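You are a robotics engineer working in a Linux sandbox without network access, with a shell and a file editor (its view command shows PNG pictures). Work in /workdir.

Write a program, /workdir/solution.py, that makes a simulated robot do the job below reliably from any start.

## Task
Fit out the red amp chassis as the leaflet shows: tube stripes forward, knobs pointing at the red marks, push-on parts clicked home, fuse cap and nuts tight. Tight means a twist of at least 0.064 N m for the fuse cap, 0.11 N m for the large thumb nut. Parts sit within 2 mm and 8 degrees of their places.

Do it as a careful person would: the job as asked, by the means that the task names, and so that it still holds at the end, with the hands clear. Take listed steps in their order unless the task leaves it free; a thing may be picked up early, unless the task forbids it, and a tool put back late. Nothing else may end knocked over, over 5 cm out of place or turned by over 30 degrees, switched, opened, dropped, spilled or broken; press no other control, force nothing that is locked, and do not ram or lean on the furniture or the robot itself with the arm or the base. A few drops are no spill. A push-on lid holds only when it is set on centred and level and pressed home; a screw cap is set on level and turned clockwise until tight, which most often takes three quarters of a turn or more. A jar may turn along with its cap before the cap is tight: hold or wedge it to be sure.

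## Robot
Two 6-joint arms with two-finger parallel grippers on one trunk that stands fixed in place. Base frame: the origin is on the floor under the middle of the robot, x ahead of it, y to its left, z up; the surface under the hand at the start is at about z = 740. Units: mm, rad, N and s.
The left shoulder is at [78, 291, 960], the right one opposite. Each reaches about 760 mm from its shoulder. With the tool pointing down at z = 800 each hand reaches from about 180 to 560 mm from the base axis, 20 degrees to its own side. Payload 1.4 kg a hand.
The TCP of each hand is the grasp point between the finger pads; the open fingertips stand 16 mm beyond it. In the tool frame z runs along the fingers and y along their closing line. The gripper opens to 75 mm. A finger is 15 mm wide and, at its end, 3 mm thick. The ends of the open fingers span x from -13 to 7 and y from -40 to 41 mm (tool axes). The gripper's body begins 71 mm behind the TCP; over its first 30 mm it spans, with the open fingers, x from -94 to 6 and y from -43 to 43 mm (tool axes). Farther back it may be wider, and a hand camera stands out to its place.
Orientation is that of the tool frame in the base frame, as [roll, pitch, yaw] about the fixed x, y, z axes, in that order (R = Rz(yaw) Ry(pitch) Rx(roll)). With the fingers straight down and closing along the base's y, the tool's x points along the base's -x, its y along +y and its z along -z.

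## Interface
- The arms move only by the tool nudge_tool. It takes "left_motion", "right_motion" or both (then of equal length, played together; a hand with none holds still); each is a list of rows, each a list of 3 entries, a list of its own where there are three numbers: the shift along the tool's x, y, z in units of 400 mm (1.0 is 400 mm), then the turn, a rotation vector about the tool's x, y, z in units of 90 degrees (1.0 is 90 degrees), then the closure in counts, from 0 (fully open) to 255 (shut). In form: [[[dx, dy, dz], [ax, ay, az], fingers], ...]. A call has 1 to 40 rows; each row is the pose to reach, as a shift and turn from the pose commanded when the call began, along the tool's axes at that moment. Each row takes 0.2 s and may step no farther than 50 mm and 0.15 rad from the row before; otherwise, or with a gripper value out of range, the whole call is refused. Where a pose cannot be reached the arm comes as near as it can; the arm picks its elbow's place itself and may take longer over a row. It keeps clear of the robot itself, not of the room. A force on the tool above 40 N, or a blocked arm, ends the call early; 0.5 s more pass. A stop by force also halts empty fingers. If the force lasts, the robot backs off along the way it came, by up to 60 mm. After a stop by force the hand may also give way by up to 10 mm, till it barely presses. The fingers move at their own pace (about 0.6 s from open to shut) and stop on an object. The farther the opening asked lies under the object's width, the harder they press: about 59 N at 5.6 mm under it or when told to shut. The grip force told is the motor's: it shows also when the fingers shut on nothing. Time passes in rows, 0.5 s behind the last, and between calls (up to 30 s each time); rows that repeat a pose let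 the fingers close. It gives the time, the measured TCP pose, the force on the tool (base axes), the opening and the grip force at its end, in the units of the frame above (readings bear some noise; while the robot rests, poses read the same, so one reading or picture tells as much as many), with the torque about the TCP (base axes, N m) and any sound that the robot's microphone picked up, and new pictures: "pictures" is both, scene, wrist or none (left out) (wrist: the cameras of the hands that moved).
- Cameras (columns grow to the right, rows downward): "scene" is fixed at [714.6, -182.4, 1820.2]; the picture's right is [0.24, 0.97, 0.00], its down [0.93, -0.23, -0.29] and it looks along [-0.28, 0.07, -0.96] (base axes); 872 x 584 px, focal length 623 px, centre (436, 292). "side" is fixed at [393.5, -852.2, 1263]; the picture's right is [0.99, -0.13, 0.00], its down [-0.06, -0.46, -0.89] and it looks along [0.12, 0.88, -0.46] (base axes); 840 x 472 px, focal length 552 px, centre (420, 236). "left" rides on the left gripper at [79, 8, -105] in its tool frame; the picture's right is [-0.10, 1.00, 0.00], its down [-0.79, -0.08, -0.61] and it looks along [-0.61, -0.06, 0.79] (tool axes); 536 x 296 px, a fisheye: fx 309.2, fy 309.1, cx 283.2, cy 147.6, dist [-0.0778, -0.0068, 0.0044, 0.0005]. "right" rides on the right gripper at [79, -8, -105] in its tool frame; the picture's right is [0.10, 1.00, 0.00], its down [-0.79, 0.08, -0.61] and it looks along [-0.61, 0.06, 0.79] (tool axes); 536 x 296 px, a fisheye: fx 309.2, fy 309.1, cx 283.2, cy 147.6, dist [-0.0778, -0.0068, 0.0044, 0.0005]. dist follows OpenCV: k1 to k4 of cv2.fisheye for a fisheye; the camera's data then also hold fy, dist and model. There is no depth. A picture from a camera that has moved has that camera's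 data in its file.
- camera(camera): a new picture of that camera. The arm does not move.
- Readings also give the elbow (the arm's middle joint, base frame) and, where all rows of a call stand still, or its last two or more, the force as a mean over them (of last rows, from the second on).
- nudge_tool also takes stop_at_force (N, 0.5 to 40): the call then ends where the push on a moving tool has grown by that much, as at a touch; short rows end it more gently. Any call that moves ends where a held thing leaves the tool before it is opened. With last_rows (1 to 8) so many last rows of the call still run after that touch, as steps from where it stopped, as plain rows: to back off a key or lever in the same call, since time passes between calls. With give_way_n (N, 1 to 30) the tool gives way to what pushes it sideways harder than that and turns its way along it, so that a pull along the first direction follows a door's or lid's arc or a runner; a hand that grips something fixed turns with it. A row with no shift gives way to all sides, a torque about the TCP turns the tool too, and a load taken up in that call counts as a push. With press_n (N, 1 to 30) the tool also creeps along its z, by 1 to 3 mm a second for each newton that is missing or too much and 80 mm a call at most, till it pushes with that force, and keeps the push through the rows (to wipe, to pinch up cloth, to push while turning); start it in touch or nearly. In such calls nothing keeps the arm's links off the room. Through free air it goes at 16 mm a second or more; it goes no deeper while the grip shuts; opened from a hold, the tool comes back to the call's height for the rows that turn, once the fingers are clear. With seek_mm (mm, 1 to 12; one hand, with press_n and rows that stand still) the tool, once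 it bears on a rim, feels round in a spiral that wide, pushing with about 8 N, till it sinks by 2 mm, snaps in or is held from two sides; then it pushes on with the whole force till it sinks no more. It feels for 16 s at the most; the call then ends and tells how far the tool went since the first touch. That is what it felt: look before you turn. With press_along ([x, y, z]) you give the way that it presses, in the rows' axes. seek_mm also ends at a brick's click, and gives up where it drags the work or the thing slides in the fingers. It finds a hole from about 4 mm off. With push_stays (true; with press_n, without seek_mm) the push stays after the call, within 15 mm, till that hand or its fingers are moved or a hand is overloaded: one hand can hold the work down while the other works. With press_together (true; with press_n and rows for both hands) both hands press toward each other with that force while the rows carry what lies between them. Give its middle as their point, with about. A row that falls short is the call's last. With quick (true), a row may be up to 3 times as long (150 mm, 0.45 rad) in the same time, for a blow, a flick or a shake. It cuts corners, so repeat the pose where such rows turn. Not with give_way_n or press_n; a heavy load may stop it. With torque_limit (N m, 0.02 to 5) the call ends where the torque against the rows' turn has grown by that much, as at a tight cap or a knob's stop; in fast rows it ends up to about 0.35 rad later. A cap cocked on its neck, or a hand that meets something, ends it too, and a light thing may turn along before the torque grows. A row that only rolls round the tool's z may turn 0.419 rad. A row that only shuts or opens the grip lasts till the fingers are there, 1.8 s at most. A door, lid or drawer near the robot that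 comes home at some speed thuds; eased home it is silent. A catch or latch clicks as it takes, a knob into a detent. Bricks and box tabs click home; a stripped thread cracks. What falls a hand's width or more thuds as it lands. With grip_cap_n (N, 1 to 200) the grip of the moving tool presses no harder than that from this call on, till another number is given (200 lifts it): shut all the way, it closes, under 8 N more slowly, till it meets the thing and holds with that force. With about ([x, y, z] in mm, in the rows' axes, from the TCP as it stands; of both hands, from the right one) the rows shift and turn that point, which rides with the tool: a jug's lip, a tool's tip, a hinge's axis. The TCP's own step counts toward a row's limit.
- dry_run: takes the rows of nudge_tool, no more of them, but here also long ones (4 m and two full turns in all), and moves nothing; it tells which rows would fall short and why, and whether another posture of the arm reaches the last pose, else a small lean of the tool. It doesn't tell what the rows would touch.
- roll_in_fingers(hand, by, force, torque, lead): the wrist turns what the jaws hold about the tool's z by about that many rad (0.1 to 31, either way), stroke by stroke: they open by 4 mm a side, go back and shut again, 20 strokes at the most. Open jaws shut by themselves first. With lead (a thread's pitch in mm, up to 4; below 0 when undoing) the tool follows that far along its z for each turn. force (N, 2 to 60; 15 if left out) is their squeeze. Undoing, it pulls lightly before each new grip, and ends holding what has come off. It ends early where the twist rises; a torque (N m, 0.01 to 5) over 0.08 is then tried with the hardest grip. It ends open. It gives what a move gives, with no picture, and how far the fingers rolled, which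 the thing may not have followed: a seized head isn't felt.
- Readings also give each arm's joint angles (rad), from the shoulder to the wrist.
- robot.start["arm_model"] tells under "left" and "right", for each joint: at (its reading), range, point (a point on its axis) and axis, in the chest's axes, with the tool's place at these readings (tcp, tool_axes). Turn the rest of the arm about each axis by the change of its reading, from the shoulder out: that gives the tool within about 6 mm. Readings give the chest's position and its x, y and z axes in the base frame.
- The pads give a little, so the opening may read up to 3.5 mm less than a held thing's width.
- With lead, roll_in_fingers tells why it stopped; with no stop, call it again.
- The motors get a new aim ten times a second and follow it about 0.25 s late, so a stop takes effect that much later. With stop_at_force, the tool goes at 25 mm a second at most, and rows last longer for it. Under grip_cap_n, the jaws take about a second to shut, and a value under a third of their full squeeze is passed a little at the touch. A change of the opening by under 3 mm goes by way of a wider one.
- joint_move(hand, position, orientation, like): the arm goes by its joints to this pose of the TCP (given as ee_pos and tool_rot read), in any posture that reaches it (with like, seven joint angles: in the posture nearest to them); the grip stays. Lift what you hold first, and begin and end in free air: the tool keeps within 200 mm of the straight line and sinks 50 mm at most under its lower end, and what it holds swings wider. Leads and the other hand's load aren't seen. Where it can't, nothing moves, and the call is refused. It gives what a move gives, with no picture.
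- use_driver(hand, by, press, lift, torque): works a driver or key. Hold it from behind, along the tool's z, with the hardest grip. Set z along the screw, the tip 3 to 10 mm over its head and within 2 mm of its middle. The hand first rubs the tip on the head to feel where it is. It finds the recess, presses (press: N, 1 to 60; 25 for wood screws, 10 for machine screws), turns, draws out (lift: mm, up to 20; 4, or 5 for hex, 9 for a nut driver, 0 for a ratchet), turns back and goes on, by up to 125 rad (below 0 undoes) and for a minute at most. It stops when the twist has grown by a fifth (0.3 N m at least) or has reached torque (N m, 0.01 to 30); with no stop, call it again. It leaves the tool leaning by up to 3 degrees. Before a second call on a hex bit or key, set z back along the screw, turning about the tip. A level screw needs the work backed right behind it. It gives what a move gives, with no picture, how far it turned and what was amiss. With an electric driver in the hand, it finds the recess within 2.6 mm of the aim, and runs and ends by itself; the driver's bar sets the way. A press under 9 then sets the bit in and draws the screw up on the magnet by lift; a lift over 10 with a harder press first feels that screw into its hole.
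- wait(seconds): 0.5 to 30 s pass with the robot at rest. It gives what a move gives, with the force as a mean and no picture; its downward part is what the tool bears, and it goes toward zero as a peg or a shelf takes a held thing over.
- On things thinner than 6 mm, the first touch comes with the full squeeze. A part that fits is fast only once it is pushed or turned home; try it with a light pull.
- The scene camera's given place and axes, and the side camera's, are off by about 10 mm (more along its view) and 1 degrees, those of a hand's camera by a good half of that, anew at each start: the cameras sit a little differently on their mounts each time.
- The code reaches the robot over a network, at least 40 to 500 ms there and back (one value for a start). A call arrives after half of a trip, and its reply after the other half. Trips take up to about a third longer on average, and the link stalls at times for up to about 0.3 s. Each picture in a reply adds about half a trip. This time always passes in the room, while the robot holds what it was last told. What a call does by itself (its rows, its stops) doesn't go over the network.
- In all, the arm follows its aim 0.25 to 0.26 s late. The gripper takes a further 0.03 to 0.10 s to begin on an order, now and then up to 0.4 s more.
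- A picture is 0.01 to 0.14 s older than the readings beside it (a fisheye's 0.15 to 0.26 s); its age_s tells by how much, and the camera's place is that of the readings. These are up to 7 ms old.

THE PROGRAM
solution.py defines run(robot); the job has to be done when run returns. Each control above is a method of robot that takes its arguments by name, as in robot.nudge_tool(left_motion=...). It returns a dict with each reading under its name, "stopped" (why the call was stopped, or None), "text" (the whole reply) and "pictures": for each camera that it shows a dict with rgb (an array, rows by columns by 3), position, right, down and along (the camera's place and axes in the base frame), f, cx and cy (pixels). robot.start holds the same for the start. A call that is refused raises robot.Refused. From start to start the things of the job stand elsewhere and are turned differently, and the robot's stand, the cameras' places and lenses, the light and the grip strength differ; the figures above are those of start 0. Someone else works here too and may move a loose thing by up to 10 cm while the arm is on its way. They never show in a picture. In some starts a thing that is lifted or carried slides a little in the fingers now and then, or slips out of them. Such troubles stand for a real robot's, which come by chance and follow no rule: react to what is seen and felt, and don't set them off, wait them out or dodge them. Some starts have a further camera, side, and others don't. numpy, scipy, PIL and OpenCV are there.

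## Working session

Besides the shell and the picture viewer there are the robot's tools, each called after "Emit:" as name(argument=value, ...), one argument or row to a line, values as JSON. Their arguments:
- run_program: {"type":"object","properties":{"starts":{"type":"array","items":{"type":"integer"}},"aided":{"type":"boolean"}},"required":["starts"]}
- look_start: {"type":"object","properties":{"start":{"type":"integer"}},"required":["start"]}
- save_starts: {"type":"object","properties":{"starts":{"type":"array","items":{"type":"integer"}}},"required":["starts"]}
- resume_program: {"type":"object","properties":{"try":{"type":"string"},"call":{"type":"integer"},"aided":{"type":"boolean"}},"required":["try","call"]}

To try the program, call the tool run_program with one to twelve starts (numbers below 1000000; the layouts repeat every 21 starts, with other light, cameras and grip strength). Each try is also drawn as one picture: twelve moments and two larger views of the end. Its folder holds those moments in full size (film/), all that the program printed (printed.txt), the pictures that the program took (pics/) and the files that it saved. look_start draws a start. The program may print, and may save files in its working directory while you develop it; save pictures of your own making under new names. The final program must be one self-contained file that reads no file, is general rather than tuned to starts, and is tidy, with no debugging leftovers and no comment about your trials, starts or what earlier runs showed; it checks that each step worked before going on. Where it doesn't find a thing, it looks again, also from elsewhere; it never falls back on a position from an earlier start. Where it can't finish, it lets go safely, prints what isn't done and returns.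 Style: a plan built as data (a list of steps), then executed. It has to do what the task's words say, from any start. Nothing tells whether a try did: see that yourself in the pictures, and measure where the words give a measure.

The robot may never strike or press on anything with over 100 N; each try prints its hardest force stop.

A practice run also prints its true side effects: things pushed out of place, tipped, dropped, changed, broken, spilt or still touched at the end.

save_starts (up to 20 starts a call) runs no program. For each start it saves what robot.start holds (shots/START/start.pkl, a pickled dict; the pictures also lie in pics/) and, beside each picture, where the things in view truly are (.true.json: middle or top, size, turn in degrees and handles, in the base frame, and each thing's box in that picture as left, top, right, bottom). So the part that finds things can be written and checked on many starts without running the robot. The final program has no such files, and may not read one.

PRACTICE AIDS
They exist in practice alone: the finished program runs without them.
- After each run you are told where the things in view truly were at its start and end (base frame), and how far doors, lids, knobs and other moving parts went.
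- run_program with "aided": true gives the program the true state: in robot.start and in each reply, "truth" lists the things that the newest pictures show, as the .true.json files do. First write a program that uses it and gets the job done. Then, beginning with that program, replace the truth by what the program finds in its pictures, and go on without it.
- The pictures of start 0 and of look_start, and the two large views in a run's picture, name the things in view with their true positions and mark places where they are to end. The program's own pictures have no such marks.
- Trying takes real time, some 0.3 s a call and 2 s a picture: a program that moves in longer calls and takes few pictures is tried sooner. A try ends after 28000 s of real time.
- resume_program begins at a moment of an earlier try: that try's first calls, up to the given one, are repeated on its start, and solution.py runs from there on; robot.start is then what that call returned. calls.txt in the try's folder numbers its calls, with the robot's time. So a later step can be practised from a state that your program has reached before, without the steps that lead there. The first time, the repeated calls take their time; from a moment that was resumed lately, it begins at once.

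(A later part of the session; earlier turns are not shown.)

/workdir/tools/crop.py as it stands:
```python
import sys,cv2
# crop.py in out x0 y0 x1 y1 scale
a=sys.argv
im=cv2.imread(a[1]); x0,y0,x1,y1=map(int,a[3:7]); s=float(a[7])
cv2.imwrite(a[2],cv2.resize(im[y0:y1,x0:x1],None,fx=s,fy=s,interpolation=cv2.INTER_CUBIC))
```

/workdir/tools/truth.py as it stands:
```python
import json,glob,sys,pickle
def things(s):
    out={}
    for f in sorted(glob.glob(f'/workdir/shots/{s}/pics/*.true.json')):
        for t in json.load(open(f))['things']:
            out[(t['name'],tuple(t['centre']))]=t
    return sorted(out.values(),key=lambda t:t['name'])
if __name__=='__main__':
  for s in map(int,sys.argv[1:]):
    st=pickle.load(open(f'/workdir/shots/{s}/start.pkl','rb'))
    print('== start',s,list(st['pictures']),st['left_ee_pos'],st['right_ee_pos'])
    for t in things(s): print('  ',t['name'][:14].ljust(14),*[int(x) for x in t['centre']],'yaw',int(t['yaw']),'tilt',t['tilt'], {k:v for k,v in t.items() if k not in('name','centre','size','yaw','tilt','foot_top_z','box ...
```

Emit:
run_program(
  starts=[0],
  aided=true,
)

```text
start 0: the program ran to its end; ended at 12 s after 19 calls; force stops 0; side effects: none; picture: runs/003_start0/film.png
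truly, at the start (base frame, mm): amp chassis middle [510.0, -5.0, 841.0], turned -90.0 degrees; ceramic fuse middle [485.0, -240.0, 765.0], turned -90.0 degrees; tube guard middle [343.0, -5.0, 766.0], turned -90.0 degrees; small preamp tube middle [540.0, 230.0, 780.0], turned -90.0 degrees; tube shield middle [373.0, 413.0, 773.0], turned -136.0 degrees; small preamp tube middle [557.0, 378.0, 768.0], turned 174.0 degrees; tube shield middle [321.0, 141.0, 782.0], turned -153.0 degrees; black power tube middle [640.0, -160.0, 755.0], turned 5.0 degrees; black power tube middle [642.0, -270.0, 783.0], turned -94.0 degrees; brown rectifier tube middle [496.0, -358.0, 766.0], turned 144.0 degrees; pointer knob middle [301.0, 226.0, 759.0], turned -169.0 degrees; pointer knob middle [372.0, 313.0, 759.0], turned 98.0 degrees; pointer knob middle [466.0, 348.0, 759.0], turned -97.0 degrees; green pilot jewel middle [328.0, -357.0, 758.0], turned 44.0 degrees; fuse cap middle [407.0, -220.0, 760.0], turned 52.0 degrees; large thumb nut middle [290.0, -221.0, 745.0], turned 106.0 degrees
truly, at the end (base frame, mm): amp chassis middle [510.0, -5.0, 841.0], turned -90.0 degrees; ceramic fuse middle [485.0, -240.0, 765.0], turned -90.0 degrees; tube guard middle [343.0, -5.0, 766.0], turned -90.0 degrees; small preamp tube middle [540.0, 230.0, 780.0], turned -90.0 degrees; tube shield middle [373.0, 413.0, 773.0], turned -136.0 degrees; small preamp tube middle [557.0, 378.0, 768.0], turned 174.0 degrees; tube shield middle [321.0, 141.0, 782.0], turned -153.0 degrees; black power tube middle [640.0, -160.0, 755.0], turned 5.0 degrees; black power tube middle [642.0, -270.0, 783.0], turned -94.0 degrees; brown rectifier tube middle [496.0, -358.0, 766.0], turned 144.0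 degrees; pointer knob middle [301.0, 226.0, 759.0], turned -169.0 degrees; pointer knob middle [372.0, 313.0, 759.0], turned 98.0 degrees; pointer knob middle [466.0, 348.0, 759.0], turned -97.0 degrees; green pilot jewel middle [328.0, -357.0, 758.0], turned 44.0 degrees; fuse cap middle [407.0, -220.0, 760.0], turned 52.0 degrees; large thumb nut middle [290.0, -221.0, 745.0], turned 106.0 degrees
128]
right_ft_force: [14.6, 5.1, 5.4]
right_wrist_torque: [-0.42, 0.41, 0.39]
right_opening: 74.7
right_finger_force: 0.0
right_joint angles: [0.377, 0.75, 0.0, 1.08, 0.979, 1.606, 0.344]
right_elbow: [245.1, -224.8, 1153.4]
chest position: [0.3, 0.0, 960.1]
chest axes: [[1.0, 0.0, -0.0002], [0.0, 1.0, -0.0001], [0.0002, 0.0001, 1.0]]
4.486193418502808 time_s: 9.2
left_ee_pos: [300.5, 380.7, 949.8]
left_tool_rot: [3.134, 0.0, -3.14]
left_ft_force: [2.4, -1.0, -0.2]
left_wrist_torque: [0.02, 0.03, 0.01]
left_opening: 74.9
left_finger_force: 0.0
left_joint angles: [-0.272, 0.096, 0.0, 1.845, 1.199, 1.578, -0.271]
left_elbow: [106.4, 311.3, 1225.4]
right_ee_pos: [304.3, -299.2, 949.5]
right_tool_rot: [-3.14, 0.007, -3.14]
right_ft_force: [2.4, 0.9, 0.8]
right_wrist_torque: [-0.03, -0.02, -0.03]
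right_opening: 74.9
right_finger_force: 0.0
right_joint angles: [0.003, 0.063, 0.0, 1.88, 1.19, 1.573, 0.002]
right_elbow: [95.9, -300.9, 1223.8]
chest position: [0.1, -0.1, 960.1]
chest axes: [[1.0, -0.0001, 0.0], [0.0001, 1.0, 0.0], [0.0, 0.0, 1.0]]
3.105747699737549 time_s: 10.8
left_ee_pos: [440.8, 111.2, 881.9]
left_tool_rot: [-3.141, 0.016, 3.142]
left_ft_force: [-4.4, 1.2, -0.4]
left_wrist_torque: [-0.01, 0.0, -0.05]
left_opening: 74.9
left_finger_force: 0.1
left_joint angles: [0.421, 0.801, 0.0, 1.093, 1.234, 1.578, 0.421]
left_elbow: [249.6, 214.1, 1143.8]
right_ee_pos: [302.2, -299.9, 948.6]
right_tool_rot: [-3.14, 0.0, -3.14]
right_ft_force: [2.0, 0.1, 0.4]
right_wrist_torque: [-0.03, -0.02, -0.04]
right_opening: 74.9
right_finger_force: 0.0
right_joint angles: [0.002, 0.063, 0.0, 1.887, 1.192, 1.573, 0.0]
right_elbow: [95.9, -300.9, 1223.8]
chest position: [0.1, -0.2, 960.1]
chest axes: [[1.0, -0.0001, 0.0], [0.0001, 1.0, 0.0001], [0.0, -0.0001, 1.0]]
2.854275703430176 time_s: 12.1
left_ee_pos: [521.7, 241.1, 848.0]
left_tool_rot: [-3.14, 0.342, -3.133]
left_ft_force: [3.5, -0.2, 0.0]
left_wrist_torque: [-0.02, 0.11, 0.03]
left_opening: 74.9
left_finger_force: 0.0
left_joint angles: [0.131, 0.679, 0.0, 1.436, 0.684, 1.616, 0.133]
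left_elbow: [247.2, 277.2, 1164.7]
right_ee_pos: [302.2, -299.6, 948.6]
right_tool_rot: [-3.14, 0.0, -3.14]
right_ft_force: [1.9, 0.4, -1.0]
right_wrist_torque: [-0.06, -0.01, -0.01]
right_opening: 74.9
right_finger_force: 0.0
right_joint angles: [0.002, 0.063, 0.0, 1.887, 1.192, 1.573, 0.0]
right_elbow: [95.9, -300.9, 1223.8]
chest position: [0.1, -0.1, 960.1]
chest axes: [[1.0, 0.0001, 0.0], [-0.0001, 1.0, 0.0], [0.0, 0.0, 1.0]]
```

```bash
cd /workdir; ls -R runs/003_start0; cat runs/003_start0/calls.txt; grep -v -E "^(left|right)_|^chest" runs/003_start0/printed.txt | cut -c1-700
```

```text
runs/003_start0:
calls.txt
film
film.png
pics
printed.txt
solution.py

runs/003_start0/film:
00_0s.png
01_0s.png
02_2s.png
03_2s.png
04_2s.png
05_2s.png
06_8s.png
07_8s.png
08_8s.png
09_8s.png
10_12s.png
11_12s.png

runs/003_start0/pics:
000_left.json
000_left.png
000_right.json
000_right.png
000_scene.json
000_scene.png
000_side.json
000_side.png
002_left.json
002_left.png
003_left.json
003_left.png
004_scene.json
004_scene.png
007_left.json
007_left.png
009_right.json
009_right.png
014_right.json
014_right.png
016_right.json
016_right.png
018_left.json
018_left.png
020_left.json
020_left.png
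1 0.9 s nudge_tool
2 1.7 s nudge_tool
3 2.1 s camera
4 2.3 s camera
5 2.5 s dry_run
6 3.9 s joint_move
7 4.0 s camera
8 5.7 s joint_move
9 5.9 s camera
10 7.6 s joint_move
11 7.8 s camera
12 9.2 s joint_move
13 9.3 s camera
14 10.8 s joint_move
15 11.0 s camera
16 12.1 s joint_move
17 12.3 s camera
/workdir/runs/003_start0 ['.link', 'solution.py', 'printed.txt', 'pics'] 2
['Refused', 'start']
0.7330005168914795 time_s: 0.9
left joints allow a turn about the tool's z of: [2.618, -1.571]
2.173513174057007 time_s: 1.7
left joints allow a turn about the tool's z of: [2.618, -1.571]
1.3044254779815674 taken dict_keys(['stopped', 'text', 'taken', 'truth', 'pictures'])
1.1348659992218018 taken
0.4114995002746582 left hand would fall short: row 1 (row 1: joint 4 at its end (1 is at the shoulder); short by 290.0 mm and 0.0 rad; no clear posture reaches the last pose from here)
1.3454530239105225 time_s: 3.9
3.1320719718933105 time_s: 5.7
refused it found no way there; nothing moved
refused it found no way there; nothing moved
4.077171802520752 time_s: 7.6
4.486193418502808 time_s: 9.2
3.105747699737549 time_s: 10.8
2.854275703430176 time_s: 12.1
```

```bash
cd /workdir; cat > tools/mont.py <<'E'
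import sys,cv2,numpy as np,os
# mont.py out cols scale files...
out,cols,s=sys.argv[1],int(sys.argv[2]),float(sys.argv[3])
ims=[]
for f in sys.argv[4:]:
    im=cv2.imread(f); im=cv2.resize(im,None,fx=s,fy=s,interpolation=cv2.INTER_CUBIC if s>1 else cv2.INTER_AREA)
    cv2.putText(im,os.path.basename(f)[:-4],(3,14),0,0.5,(0,255,255),1); ims.append(im)
h=max(i.shape[0] for i in ims); w=max(i.shape[1] for i in ims)
rows=(len(ims)+cols-1)//cols
M=np.zeros((rows*h,cols*w,3),np.uint8)
for k,i in enumerate(ims): M[k//cols*h:k//cols*h+i.shape[0],k%cols*w:k%cols*w+i.shape[1]]=i
cv2.imwrite(out,M)
E
P=runs/003_start0/pics; python3 tools/mont.py v/a.png 2 1.7 $P/007_left.png $P/009_right.png $P/014_right.png $P/016_right.png $P/018_left.png $P/020_left.png
```

```text
(no output)
```

View /workdir/v/a.png

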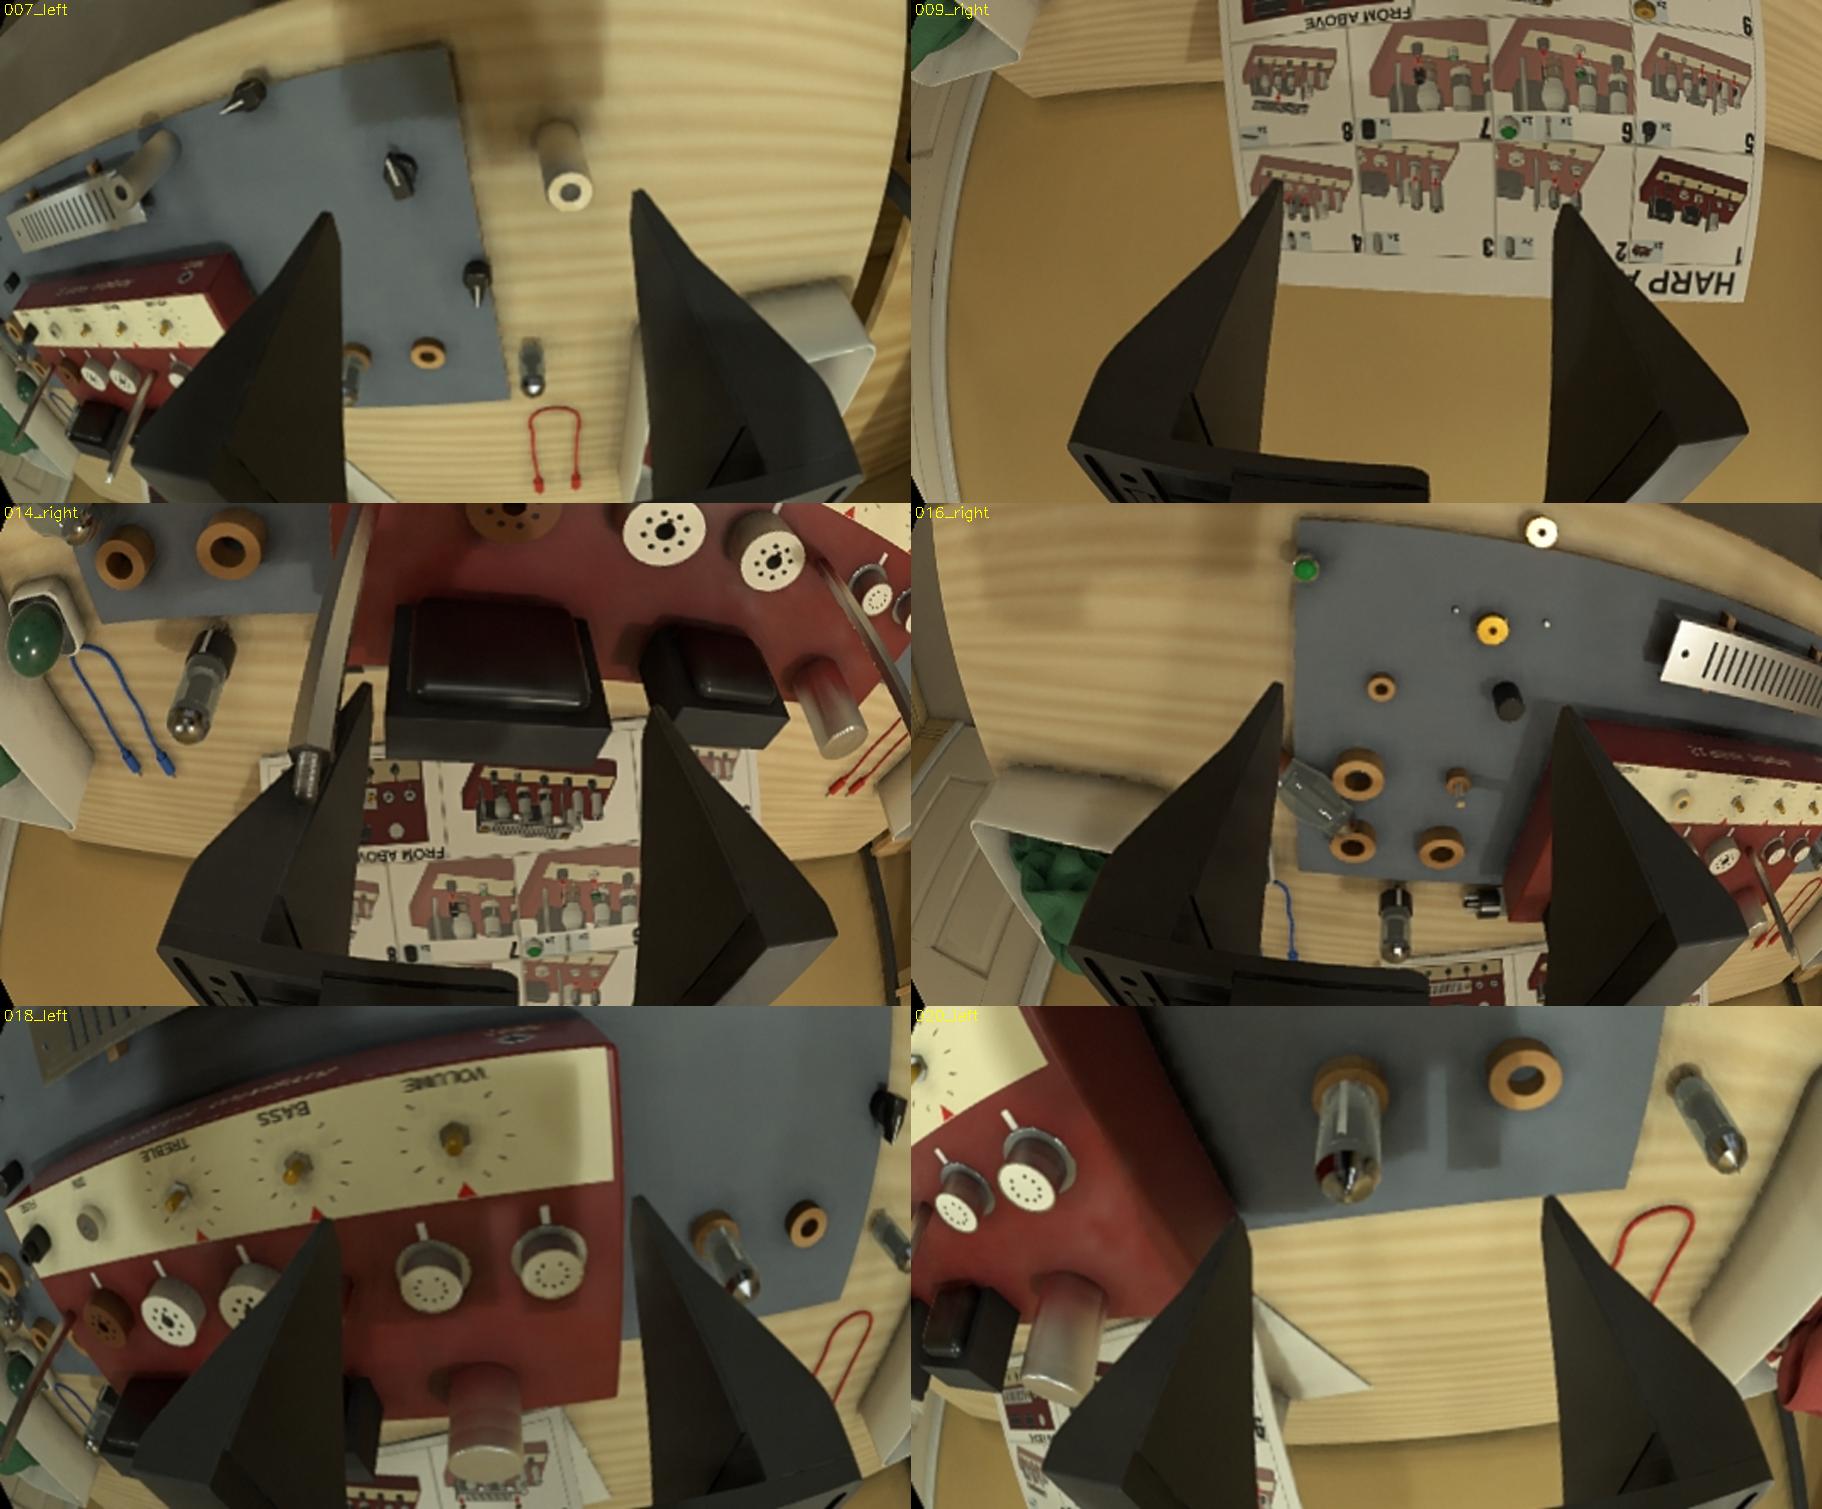

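```bash
mkdir -p /workdir/dev; cd /workdir
cat > dev/k0.py <<'E'
import numpy as np, pickle, time
from scipy.spatial.transform import Rotation as Rot
def Rx(a): c,s=np.cos(a),np.sin(a); return np.array([[1,0,0],[0,c,-s],[0,s,c]])
def Ry(a): c,s=np.cos(a),np.sin(a); return np.array([[c,0,s],[0,1,0],[-s,0,c]])
def Rz(a): c,s=np.cos(a),np.sin(a); return np.array([[c,-s,0],[s,c,0],[0,0,1]])
def T(R=np.eye(3),p=(0,0,0)):
    M=np.eye(4); M[:3,:3]=R; M[:3,3]=p; return M
inv=np.linalg.inv
D=np.pi/180
SIDE={'left':1,'right':-1}
LO=np.array([-2.58,-1.53,0.04,-1.53,-1.53,-2.05]); HI=np.array([2.58,2.05,3.05,1.53,1.53,2.05])
def canon(h,j):
    s=-SIDE[h]; return np.array([s*j[0],j[1],j[3],j[4],s*(j[5]-np.pi/2),s*j[6]])
def fk(h,q):
    M=T(Rz(q[0]),(60,300*SIDE[h],960))@T(Ry(q[1]),(20,0,0))@T(Ry(q[2]),(0,0,264))@T(Ry(q[3]),(-60,0,245))@T(Rx(q[4]),(0,0,73.8))@T(Rz(q[5]))@T(p=(44,0,166.6))
    return M
def ik(h,M):
    R=M[:3,:3]; W=M[:3,3]-R@[44,0,166.6]-[60,300*SIDE[h],960]
    f=np.arctan2(W[1],W[0]); A=Rz(-f)@R
    b=np.arcsin(np.clip(-A[1,2],-1,1)); S=np.arctan2(A[0,2],A[2,2])%(2*np.pi); c=np.arctan2(A[1,0],A[1,1])
    r=np.hypot(W[0],W[1])-20-73.8*np.sin(S); z=W[2]-73.8*np.cos(S)
    L=np.hypot(245,60); d=(r*r+z*z-264**2-L*L)/(2*264*L)
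    if abs(d)>0.995: return None
    e=np.arccos(d); j2=np.arctan2(r,z)-np.arctan2(L*np.sin(e),264+L*d); j3=e+np.arctan2(60,245)
    q=np.array([f,j2,j3,S-j2-j3,b,c])
    return q if np.all(q>LO) and np.all(q<HI) else None
def tool(p,yaw=0,pitch=0,roll=0):
    return T(Rz(yaw*D)@Ry(-pitch*D)@Rx(roll*D)@np.diag([-1.,1,-1]),p)
CAM={h:T(np.array([[-0.10*s,1,0],[-0.79,-0.08*s,-0.61],[-0.61,-0.06*s,0.79]]).T,(79,8*s,-105)) for h,s in SIDE.items()}
for h in CAM:
    u,_,v=np.linalg.svd(CAM[h][:3,:3]); CAM[h][:3,:3]=u@v
class Bot:
    def __init__(s,robot):
        s.r=robot; s.last=robot.start; s.grip={h:int(round(255*(1-min(75,s.last[h+'_opening'])/75))) for h in SIDE}; s.log=[]; s.cmd={h:s.pose(h) for h in SIDE}
    def pose(s,h): return T(Rot.from_euler('xyz',s.last[h+'_tool_rot']).as_matrix(),s.last[h+'_ee_pos'])
    def q(s,h): return canon(h,s.last[h+'_joint angles'])
    def rows(s,h,Ms,grip=None,**kw):
        if grip is not None: s.grip[h]=grip
        for i in range(0,len(Ms),40):
            C=inv(s.cmd[h]); rows=[]
            for M in Ms[i:i+40]:
                E=C@M; rows.append([(E[:3,3]/400).tolist(),(Rot.from_matrix(E[:3,:3]).as_rotvec()/(np.pi/2)).tolist(),int(s.grip[h])])
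            s.last=s.r.nudge_tool(**{h+'_motion':rows},pictures='none',**kw); s.cmd[h]=Ms[i:i+40][-1]
            if s.last['stopped']: print('STOP',s.last['stopped']); s.cmd[h]=s.pose(h); break
        return s.last
    def joints(s,h,M,**kw):
        q0=ik(h,s.cmd[h]); q1=ik(h,M)
        if q0 is None: q0=s.q(h)
        if q1 is None: print('noik',M[:3,3]); return False
        for n in range(1,200):
            Ms=[s.cmd[h]]+[fk(h,q0+(q1-q0)*k/n) for k in range(1,n+1)]
            if all(np.linalg.norm((inv(a)@b)[:3,3])<45 and Rot.from_matrix((inv(a)@b)[:3,:3]).magnitude()<0.14 for a,b in zip(Ms,Ms[1:])): break
        s.rows(h,Ms[1:],**kw); return True
    def line(s,h,M,step=40,**kw):
        A=s.cmd[h]; E=inv(A)@M; w=Rot.from_matrix(E[:3,:3]).as_rotvec()
        n=int(max(np.linalg.norm(E[:3,3])/step,np.linalg.norm(w)/0.13))+1
        return s.rows(h,[A@T(Rot.from_rotvec(w*k/n).as_matrix(),E[:3,3]*k/n) for k in range(1,n+1)],**kw)
    def go(s,h,M,safe=1000):
        if ik(h,M) is None: print('noik',M[:3,3]); return False
        for P,first in ((s.cmd[h],1),(M,0)):
            U=P.copy(); U[2,3]=max(U[2,3],safe)
            while ik(h,U) is None and U[2,3]>P[2,3]: U[2,3]-=5
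            if first: s.line(h,U)
            else: s.joints(h,U)
        s.line(h,M); return True
    def shot(s,c,tag=''):
        r=s.r.camera(camera=c); p=r['pictures'][c]
        s.log.append(dict(cam=c,tag=tag,pic=p,read={k:v for k,v in s.last.items() if k not in('pictures','text')},truth=r.get('truth'),cmd=dict(s.cmd)))
        return p
    def save(s): pickle.dump(s.log,open('log.pkl','wb'))
def view(h,target,dist,yaw,pitch):
    M=tool((0,0,0),yaw,pitch); C=M@CAM[h]
    M[:3,3]=np.array(target)-C[:3,3]-C[:3,2]*dist+C[:3,1]*dist*0.12
    return M
E
cat > solution.py <<'E'
import sys; sys.path.insert(0,'/workdir/dev')
from k0 import *
def run(robot):
    b=Bot(robot)
    b.go('left',tool((300,380,1000)))
    h='right'
    for tag,t,d,y,p in [('ch',(480,-80,800),330,0,-15),('ch',(480,-80,800),330,40,-15),('ch',(480,-20,800),330,-30,-10),('ch',(480,-60,800),200,0,10),('ch',(480,-40,800),200,20,25),('ch',(450,-120,800),160,0,0),('ch',(470,-120,800),200,60,20),
        ('rect',(496,-358,766),200,0,0),('rect',(496,-358,766),200,-60,10),('rect',(496,-358,766),200,70,10),('fuse',(485,-240,765),170,0,20),('cap',(407,-220,760),160,0,20),('nut',(320,-240,755),170,0,0),('jw',(328,-357,758),150,0,20),('pw',(642,-270,783),200,0,30),('pw',(640,-160,755),230,30,30),('gd',(343,-60,766),200,20,0),('gd',(343,-60,766),200,70,20)]:
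        if b.go(h,view(h,t,d,y,p)): b.shot(h,tag)
    for p in [(690,-200,1000),(690,-200,900),(690,-100,950)]:
        if b.go(h,tool(p,-5,30)): b.shot(h,'leaf')
    b.go(h,tool((300,-380,1000)))
    h='left'
    for tag,t,d,y,p in [('ch',(480,60,800),330,0,-15),('ch',(480,60,800),330,-40,-15),('ch',(480,110,800),180,0,10),('ch',(500,110,800),180,-30,30),('ch',(500,110,800),200,-70,30),('ch',(450,40,800),170,0,20),
        ('pre',(540,230,780),170,0,20),('pre',(557,378,768),170,0,30),('pre',(557,378,768),170,-50,30),('pre',(557,378,768),170,50,30),('sh',(373,413,773),190,0,20),('kn',(372,313,759),150,0,0),('kn',(372,313,759),160,60,30),('kn',(372,313,759),160,-60,30)]:
        if b.go(h,view(h,t,d,y,p)): b.shot(h,tag)
    b.go('left',tool((300,100,1000),0,0))
    for g in (0,255):
        b.rows('left',[b.cmd['left']]*4,grip=g)
        for t,y,p in [((320,100,1070),80,45),((300,100,1030),50,50)]:
            b.joints('right',view('right',t,300,y,p)); b.shot('right','hand')
        b.shot('left','own')
    b.save()
E
python3 - <<'E'
import sys; sys.path.insert(0,'/workdir/dev')
from k0 import *
for s in range(6):
  st=pickle.load(open(f'/workdir/shots/{s}/start.pkl','rb'))
  for h in SIDE:
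    q=canon(h,st[h+'_joint angles']); M=fk(h,q); print((M[:3,3]-st[h+'_ee_pos']).round(1),(ik(h,M)-q).round(4).max())
E
(sleep 45; top -b -n 3 -d 5 | grep -A6 PID > /tmp/top.txt) > /dev/null 2>&1 &
```

```text
[ 0.2  0.2 -0.3] 0.0
[ 0.3 -0.2  0.2] 0.0
[-0.1  0.3  0. ] 0.0
[ 0.6 -0.2  0.1] 0.0
[ 0.3 -0.2 -0.6] 0.0
[-0.3 -0.1  0.2] 0.0
[ 0.3  0.3 -0.1] -0.0
[-0.2  0.  -0.3] -0.0
[ 0.1  0.1 -0.4] 0.0
[-0.1 -0.  -0.2] 0.0
[-0.2 -0.3 -0.5] 0.0
[-0.3 -0.  -0.3] 0.0
```

Emit:
run_program(
  starts=[0],
)

```text
start 0: the program ran to its end; ended at 177 s after 129 calls; force stops 0; side effects: none; picture: runs/004_start0/film.png
truly, at the start (base frame, mm): amp chassis middle [510.0, -5.0, 841.0], turned -90.0 degrees; ceramic fuse middle [485.0, -240.0, 765.0], turned -90.0 degrees; tube guard middle [343.0, -5.0, 766.0], turned -90.0 degrees; small preamp tube middle [540.0, 230.0, 780.0], turned -90.0 degrees; tube shield middle [373.0, 413.0, 773.0], turned -136.0 degrees; small preamp tube middle [557.0, 378.0, 768.0], turned 174.0 degrees; tube shield middle [321.0, 141.0, 782.0], turned -153.0 degrees; black power tube middle [640.0, -160.0, 755.0], turned 5.0 degrees; black power tube middle [642.0, -270.0, 783.0], turned -94.0 degrees; brown rectifier tube middle [496.0, -358.0, 766.0], turned 144.0 degrees; pointer knob middle [301.0, 226.0, 759.0], turned -169.0 degrees; pointer knob middle [372.0, 313.0, 759.0], turned 98.0 degrees; pointer knob middle [466.0, 348.0, 759.0], turned -97.0 degrees; green pilot jewel middle [328.0, -357.0, 758.0], turned 44.0 degrees; fuse cap middle [407.0, -220.0, 760.0], turned 52.0 degrees; large thumb nut middle [290.0, -221.0, 745.0], turned 106.0 degrees
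truly, at the end (base frame, mm): amp chassis middle [510.0, -5.0, 841.0], turned -90.0 degrees; ceramic fuse middle [485.0, -240.0, 765.0], turned -90.0 degrees; tube guard middle [343.0, -5.0, 766.0], turned -90.0 degrees; small preamp tube middle [540.0, 230.0, 780.0], turned -90.0 degrees; tube shield middle [373.0, 413.0, 773.0], turned -136.0 degrees; small preamp tube middle [557.0, 378.0, 768.0], turned 174.0 degrees; tube shield middle [321.0, 141.0, 782.0], turned -153.0 degrees; black power tube middle [640.0, -160.0, 755.0], turned 5.0 degrees; black power tube middle [642.0, -270.0, 783.0], turned -94.0 degrees; brown rectifier tube middle [496.0, -358.0, 766.0], turned 144.0 degrees; pointer knob middle [301.0, 226.0, 759.0], turned -169.0 degrees; pointer knob middle [372.0, 313.0, 759.0], turned 98.0 degrees; pointer knob middle [466.0, 348.0, 759.0], turned -97.0 degrees; green pilot jewel middle [328.0, -357.0, 758.0], turned 44.0 degrees; fuse cap middle [407.0, -220.0, 760.0], turned 52.0 degrees; large thumb nut middle [290.0, -221.0, 745.0], turned 106.0 degrees
noik [439.28410892 -88.7647497  997.68457588]
noik [ 454.4436904  -112.88585811  997.68457588]
noik [425.56975651   1.30465453 993.38370266]
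noik [ 690. -200. 1000.]
noik [ 690. -200.  900.]
noik [ 690. -100.  950.]
noik [439.28410892  68.7647497  997.68457588]
noik [454.4436904   92.88585811 997.68457588]
```

```bash
cd /workdir; cat /tmp/top.txt; ls -la --time-style=full-iso runs/004_start0; cat > tools/sheet.py <<'E'
import sys,cv2,numpy as np,pickle
# sheet.py log out cols scale flip idx...
L=pickle.load(open(sys.argv[1],'rb')); out,cols,s,flip=sys.argv[2],int(sys.argv[3]),float(sys.argv[4]),int(sys.argv[5])
ims=[]
for a in sys.argv[6:]:
    crop=None
    if ':' in a: a,c=a.split(':'); crop=list(map(int,c.split(',')))
    k=int(a); im=L[k]['pic']['rgb'][:,:,::-1]
    if crop: im=im[crop[1]:crop[3],crop[0]:crop[2]]
    if flip: im=im[::-1,::-1]
    im=cv2.resize(np.ascontiguousarray(im),None,fx=s,fy=s,interpolation=cv2.INTER_CUBIC if s>1 else cv2.INTER_AREA)
    cv2.putText(im,f"{k} {L[k]['tag']}",(3,14),0,0.5,(0,255,255),1); ims.append(im)
h=max(i.shape[0] for i in ims); w=max(i.shape[1] for i in ims)
rows=(len(ims)+cols-1)//cols
M=np.zeros((rows*h,cols*w,3),np.uint8)
for k,i in enumerate(ims): M[k//cols*h:k//cols*h+i.shape[0],k%cols*w:k%cols*w+i.shape[1]]=i
cv2.imwrite(out,M)
E
python3 -c "
import pickle;L=pickle.load(open('runs/004_start0/log.pkl','rb'));print([(k,l['tag']) for k,l in enumerate(L)])"
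python3 tools/sheet.py runs/004_start0/log.pkl v/a.png 3 1.15 1 $(seq 0 14)
```

```text
  PID USER      PR  NI    VIRT    RES    SHR S  %CPU  %MEM     TIME+ COMMAND
    1 root      10 -10   63140  12036   9200 S   0.0   0.3   0:03.05 process_a+
    2 root      20   0       0      0      0 S   0.0   0.0   0:00.00 kthreadd
    3 root      20   0       0      0      0 S   0.0   0.0   0:00.00 pool_work+
    4 root       0 -20       0      0      0 I   0.0   0.0   0:00.00 kworker/R+
    5 root       0 -20       0      0      0 I   0.0   0.0   0:00.00 kworker/R+
    6 root       0 -20       0      0      0 I   0.0   0.0   0:00.00 kworker/R+
--
  PID USER      PR  NI    VIRT    RES    SHR S  %CPU  %MEM     TIME+ COMMAND
  432 root      20   0   24272  18556   5544 S   1.0   0.5   0:07.76 python3.13
 1334 agent     20   0   18832  15080   8708 S   0.4   0.4   0:00.13 python3.13
    1 root      10 -10   62764  11688   9200 S   0.2   0.3   0:03.06 process_a+
   15 root      20   0       0      0      0 I   0.2   0.0   0:00.10 rcu_preem+
  413 root      20   0       0      0      0 I   0.2   0.0   0:01.80 kdamond.0
 1338 agent     20   0  253104  76320  34836 S   0.2   1.9   0:00.49 python3.13
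--
  PID USER      PR  NI    VIRT    RES    SHR S  %CPU  %MEM     TIME+ COMMAND
  432 root      20   0   24272  18556   5544 S   1.0   0.5   0:07.81 python3.13
 1334 agent     20   0   18832  15084   8708 S   0.6   0.4   0:00.16 python3.13
  413 root      20   0       0      0      0 I   0.4   0.0   0:01.82 kdamond.0
 1338 agent     20   0  253104  76344  34836 S   0.4   1.9   0:00.51 python3.13
    1 root      10 -10   62764  11688   9200 S   0.2   0.3   0:03.07 process_a+
    2 root      20   0       0      0      0 S   0.0   0.0   0:00.00 kthreadd
total 16920
drwxr-xr-x 4 agent agent     4096 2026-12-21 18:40:04.099198534 +0000 .
drwxr-xr-x 4 agent agent     4096 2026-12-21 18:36:15.827198534 +0000 ..
-rw-r--r-- 1 agent agent     2645 1970-01-01 00:00:00.000000000 +0000 calls.txt
drwxr-xr-x 2 agent agent     4096 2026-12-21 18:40:04.063198534 +0000 film
-rw-r--r-- 1 agent agent  1535798 1970-01-01 00:00:00.000000000 +0000 film.png
-rw-r--r-- 1 agent agent 15760999 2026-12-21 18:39:46.239198534 +0000 log.pkl
drwxr-xr-x 2 agent agent     4096 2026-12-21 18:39:46.209825907 +0000 pics
-rw-r--r-- 1 agent agent      308 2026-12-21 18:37:56.383198534 +0000 printed.txt
-rw-r--r-- 1 agent agent     1785 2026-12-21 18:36:15.835109648 +0000 solution.py
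[(0, 'ch'), (1, 'ch'), (2, 'ch'), (3, 'ch'), (4, 'rect'), (5, 'rect'), (6, 'rect'), (7, 'fuse'), (8, 'cap'), (9, 'nut'), (10, 'jw'), (11, 'pw'), (12, 'pw'), (13, 'gd'), (14, 'gd'), (15, 'ch'), (16, 'ch'), (17, 'ch'), (18, 'ch'), (19, 'pre'), (20, 'pre'), (21, 'pre'), (22, 'pre'), (23, 'sh'), (24, 'kn'), (25, 'kn'), (26, 'kn'), (27, 'hand'), (28, 'hand'), (29, 'own'), (30, 'hand'), (31, 'hand'), (32, 'own')]
```

View /workdir/v/a.png

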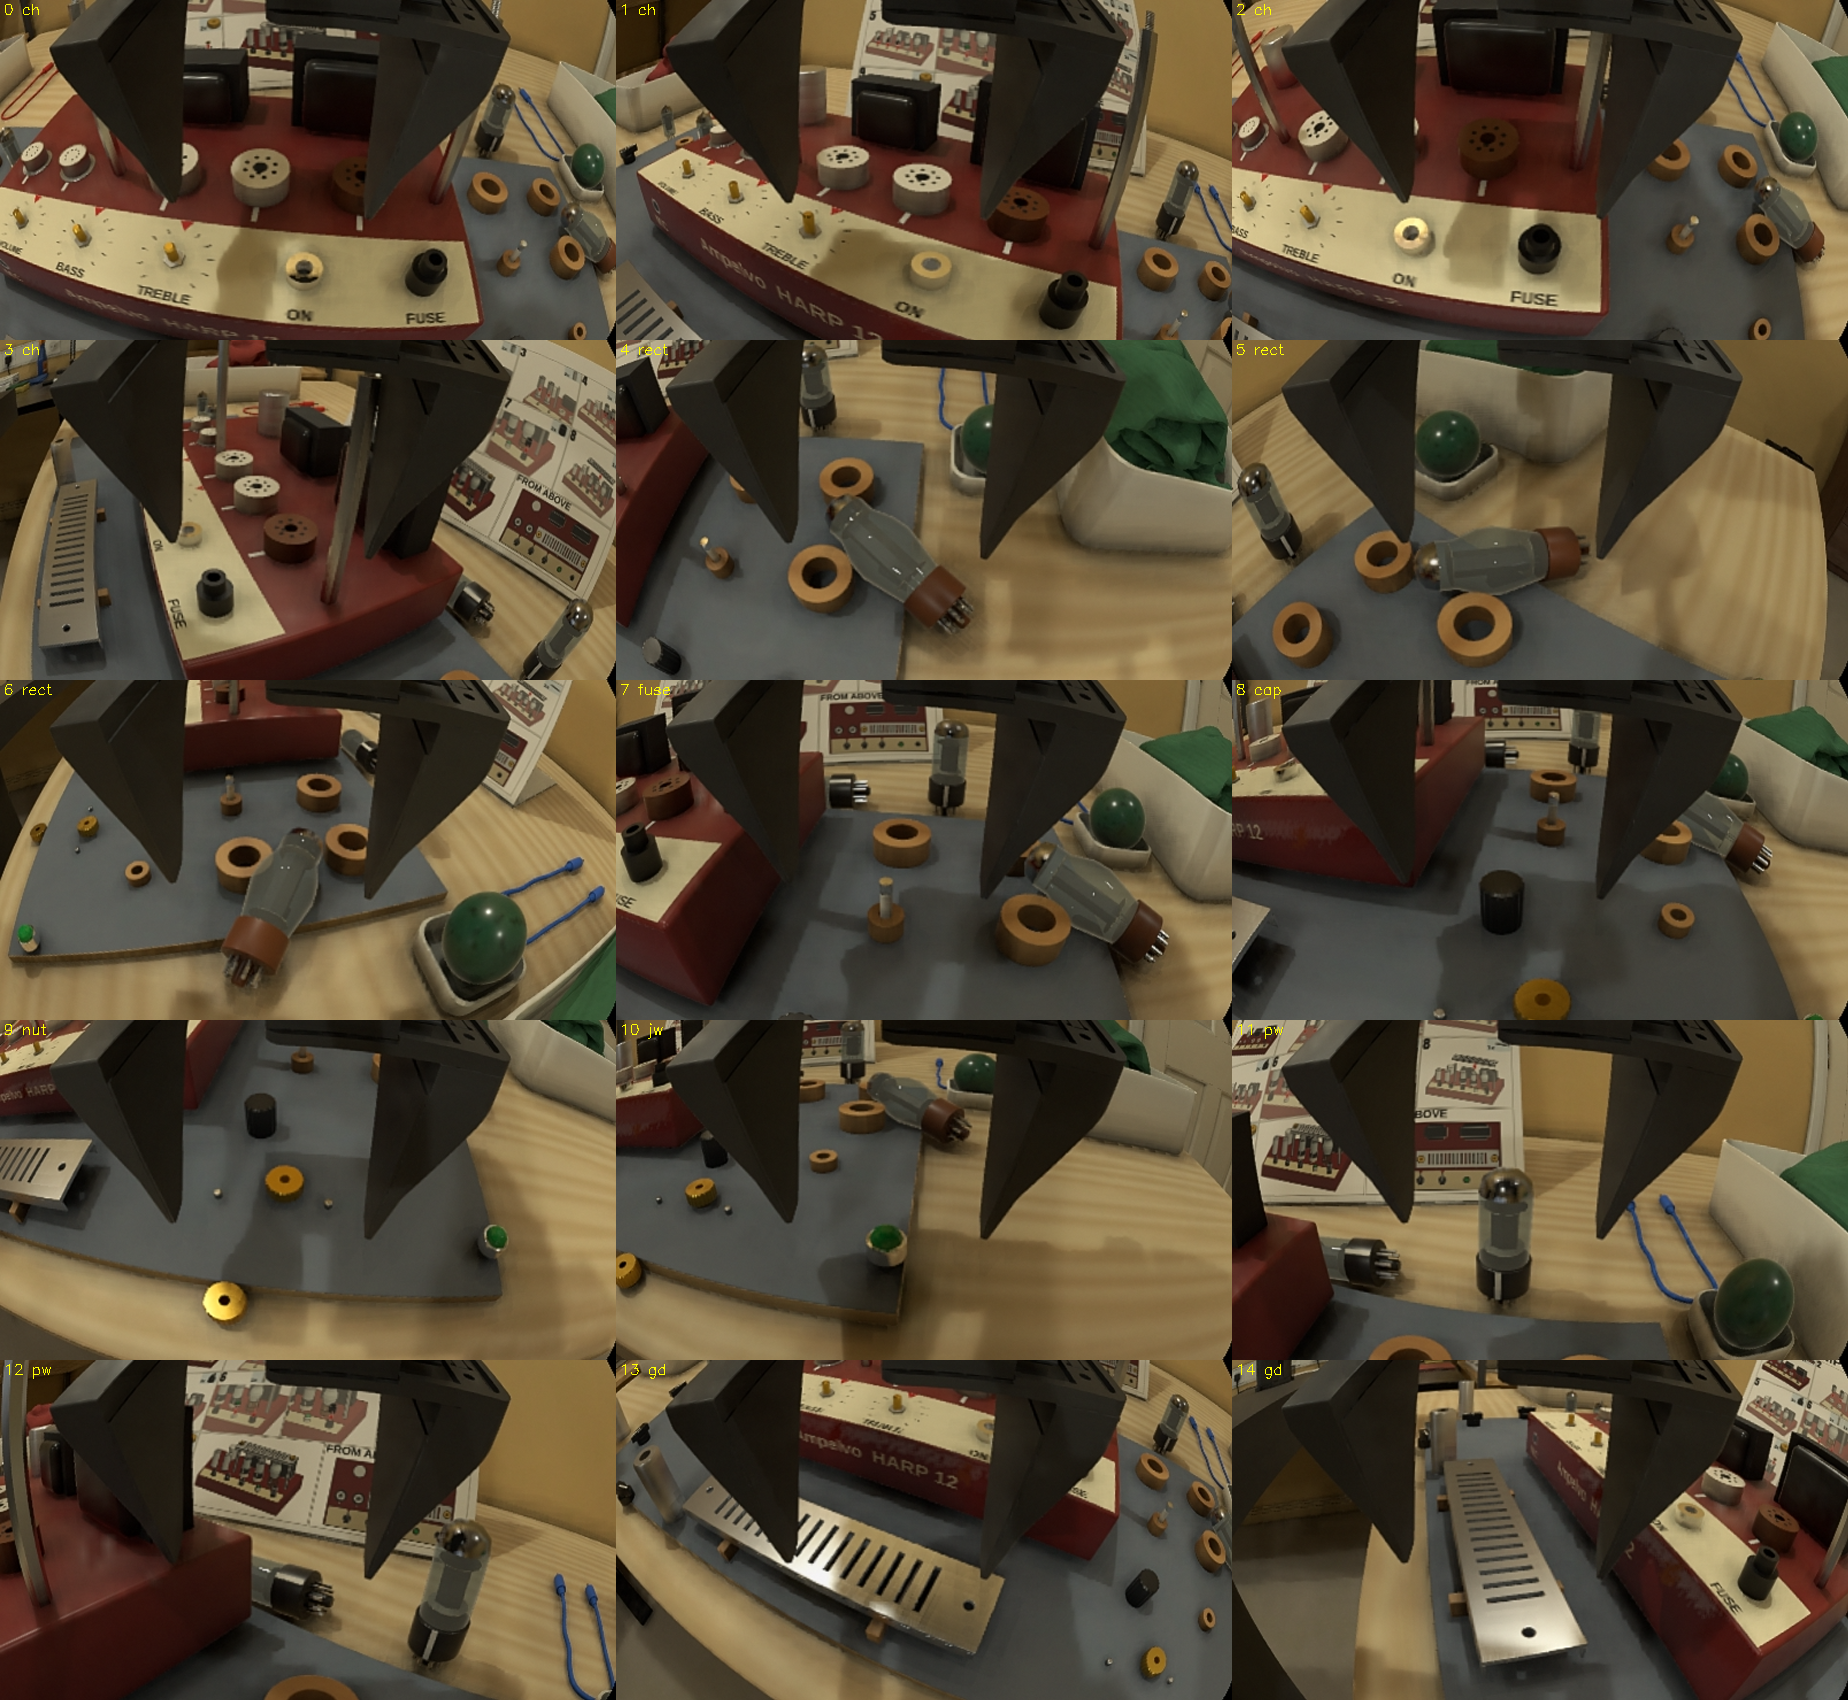

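```bash
cd /workdir; python3 tools/sheet.py runs/004_start0/log.pkl v/a.png 3 1.15 1 $(seq 15 32)
```

```text
(no output)
```

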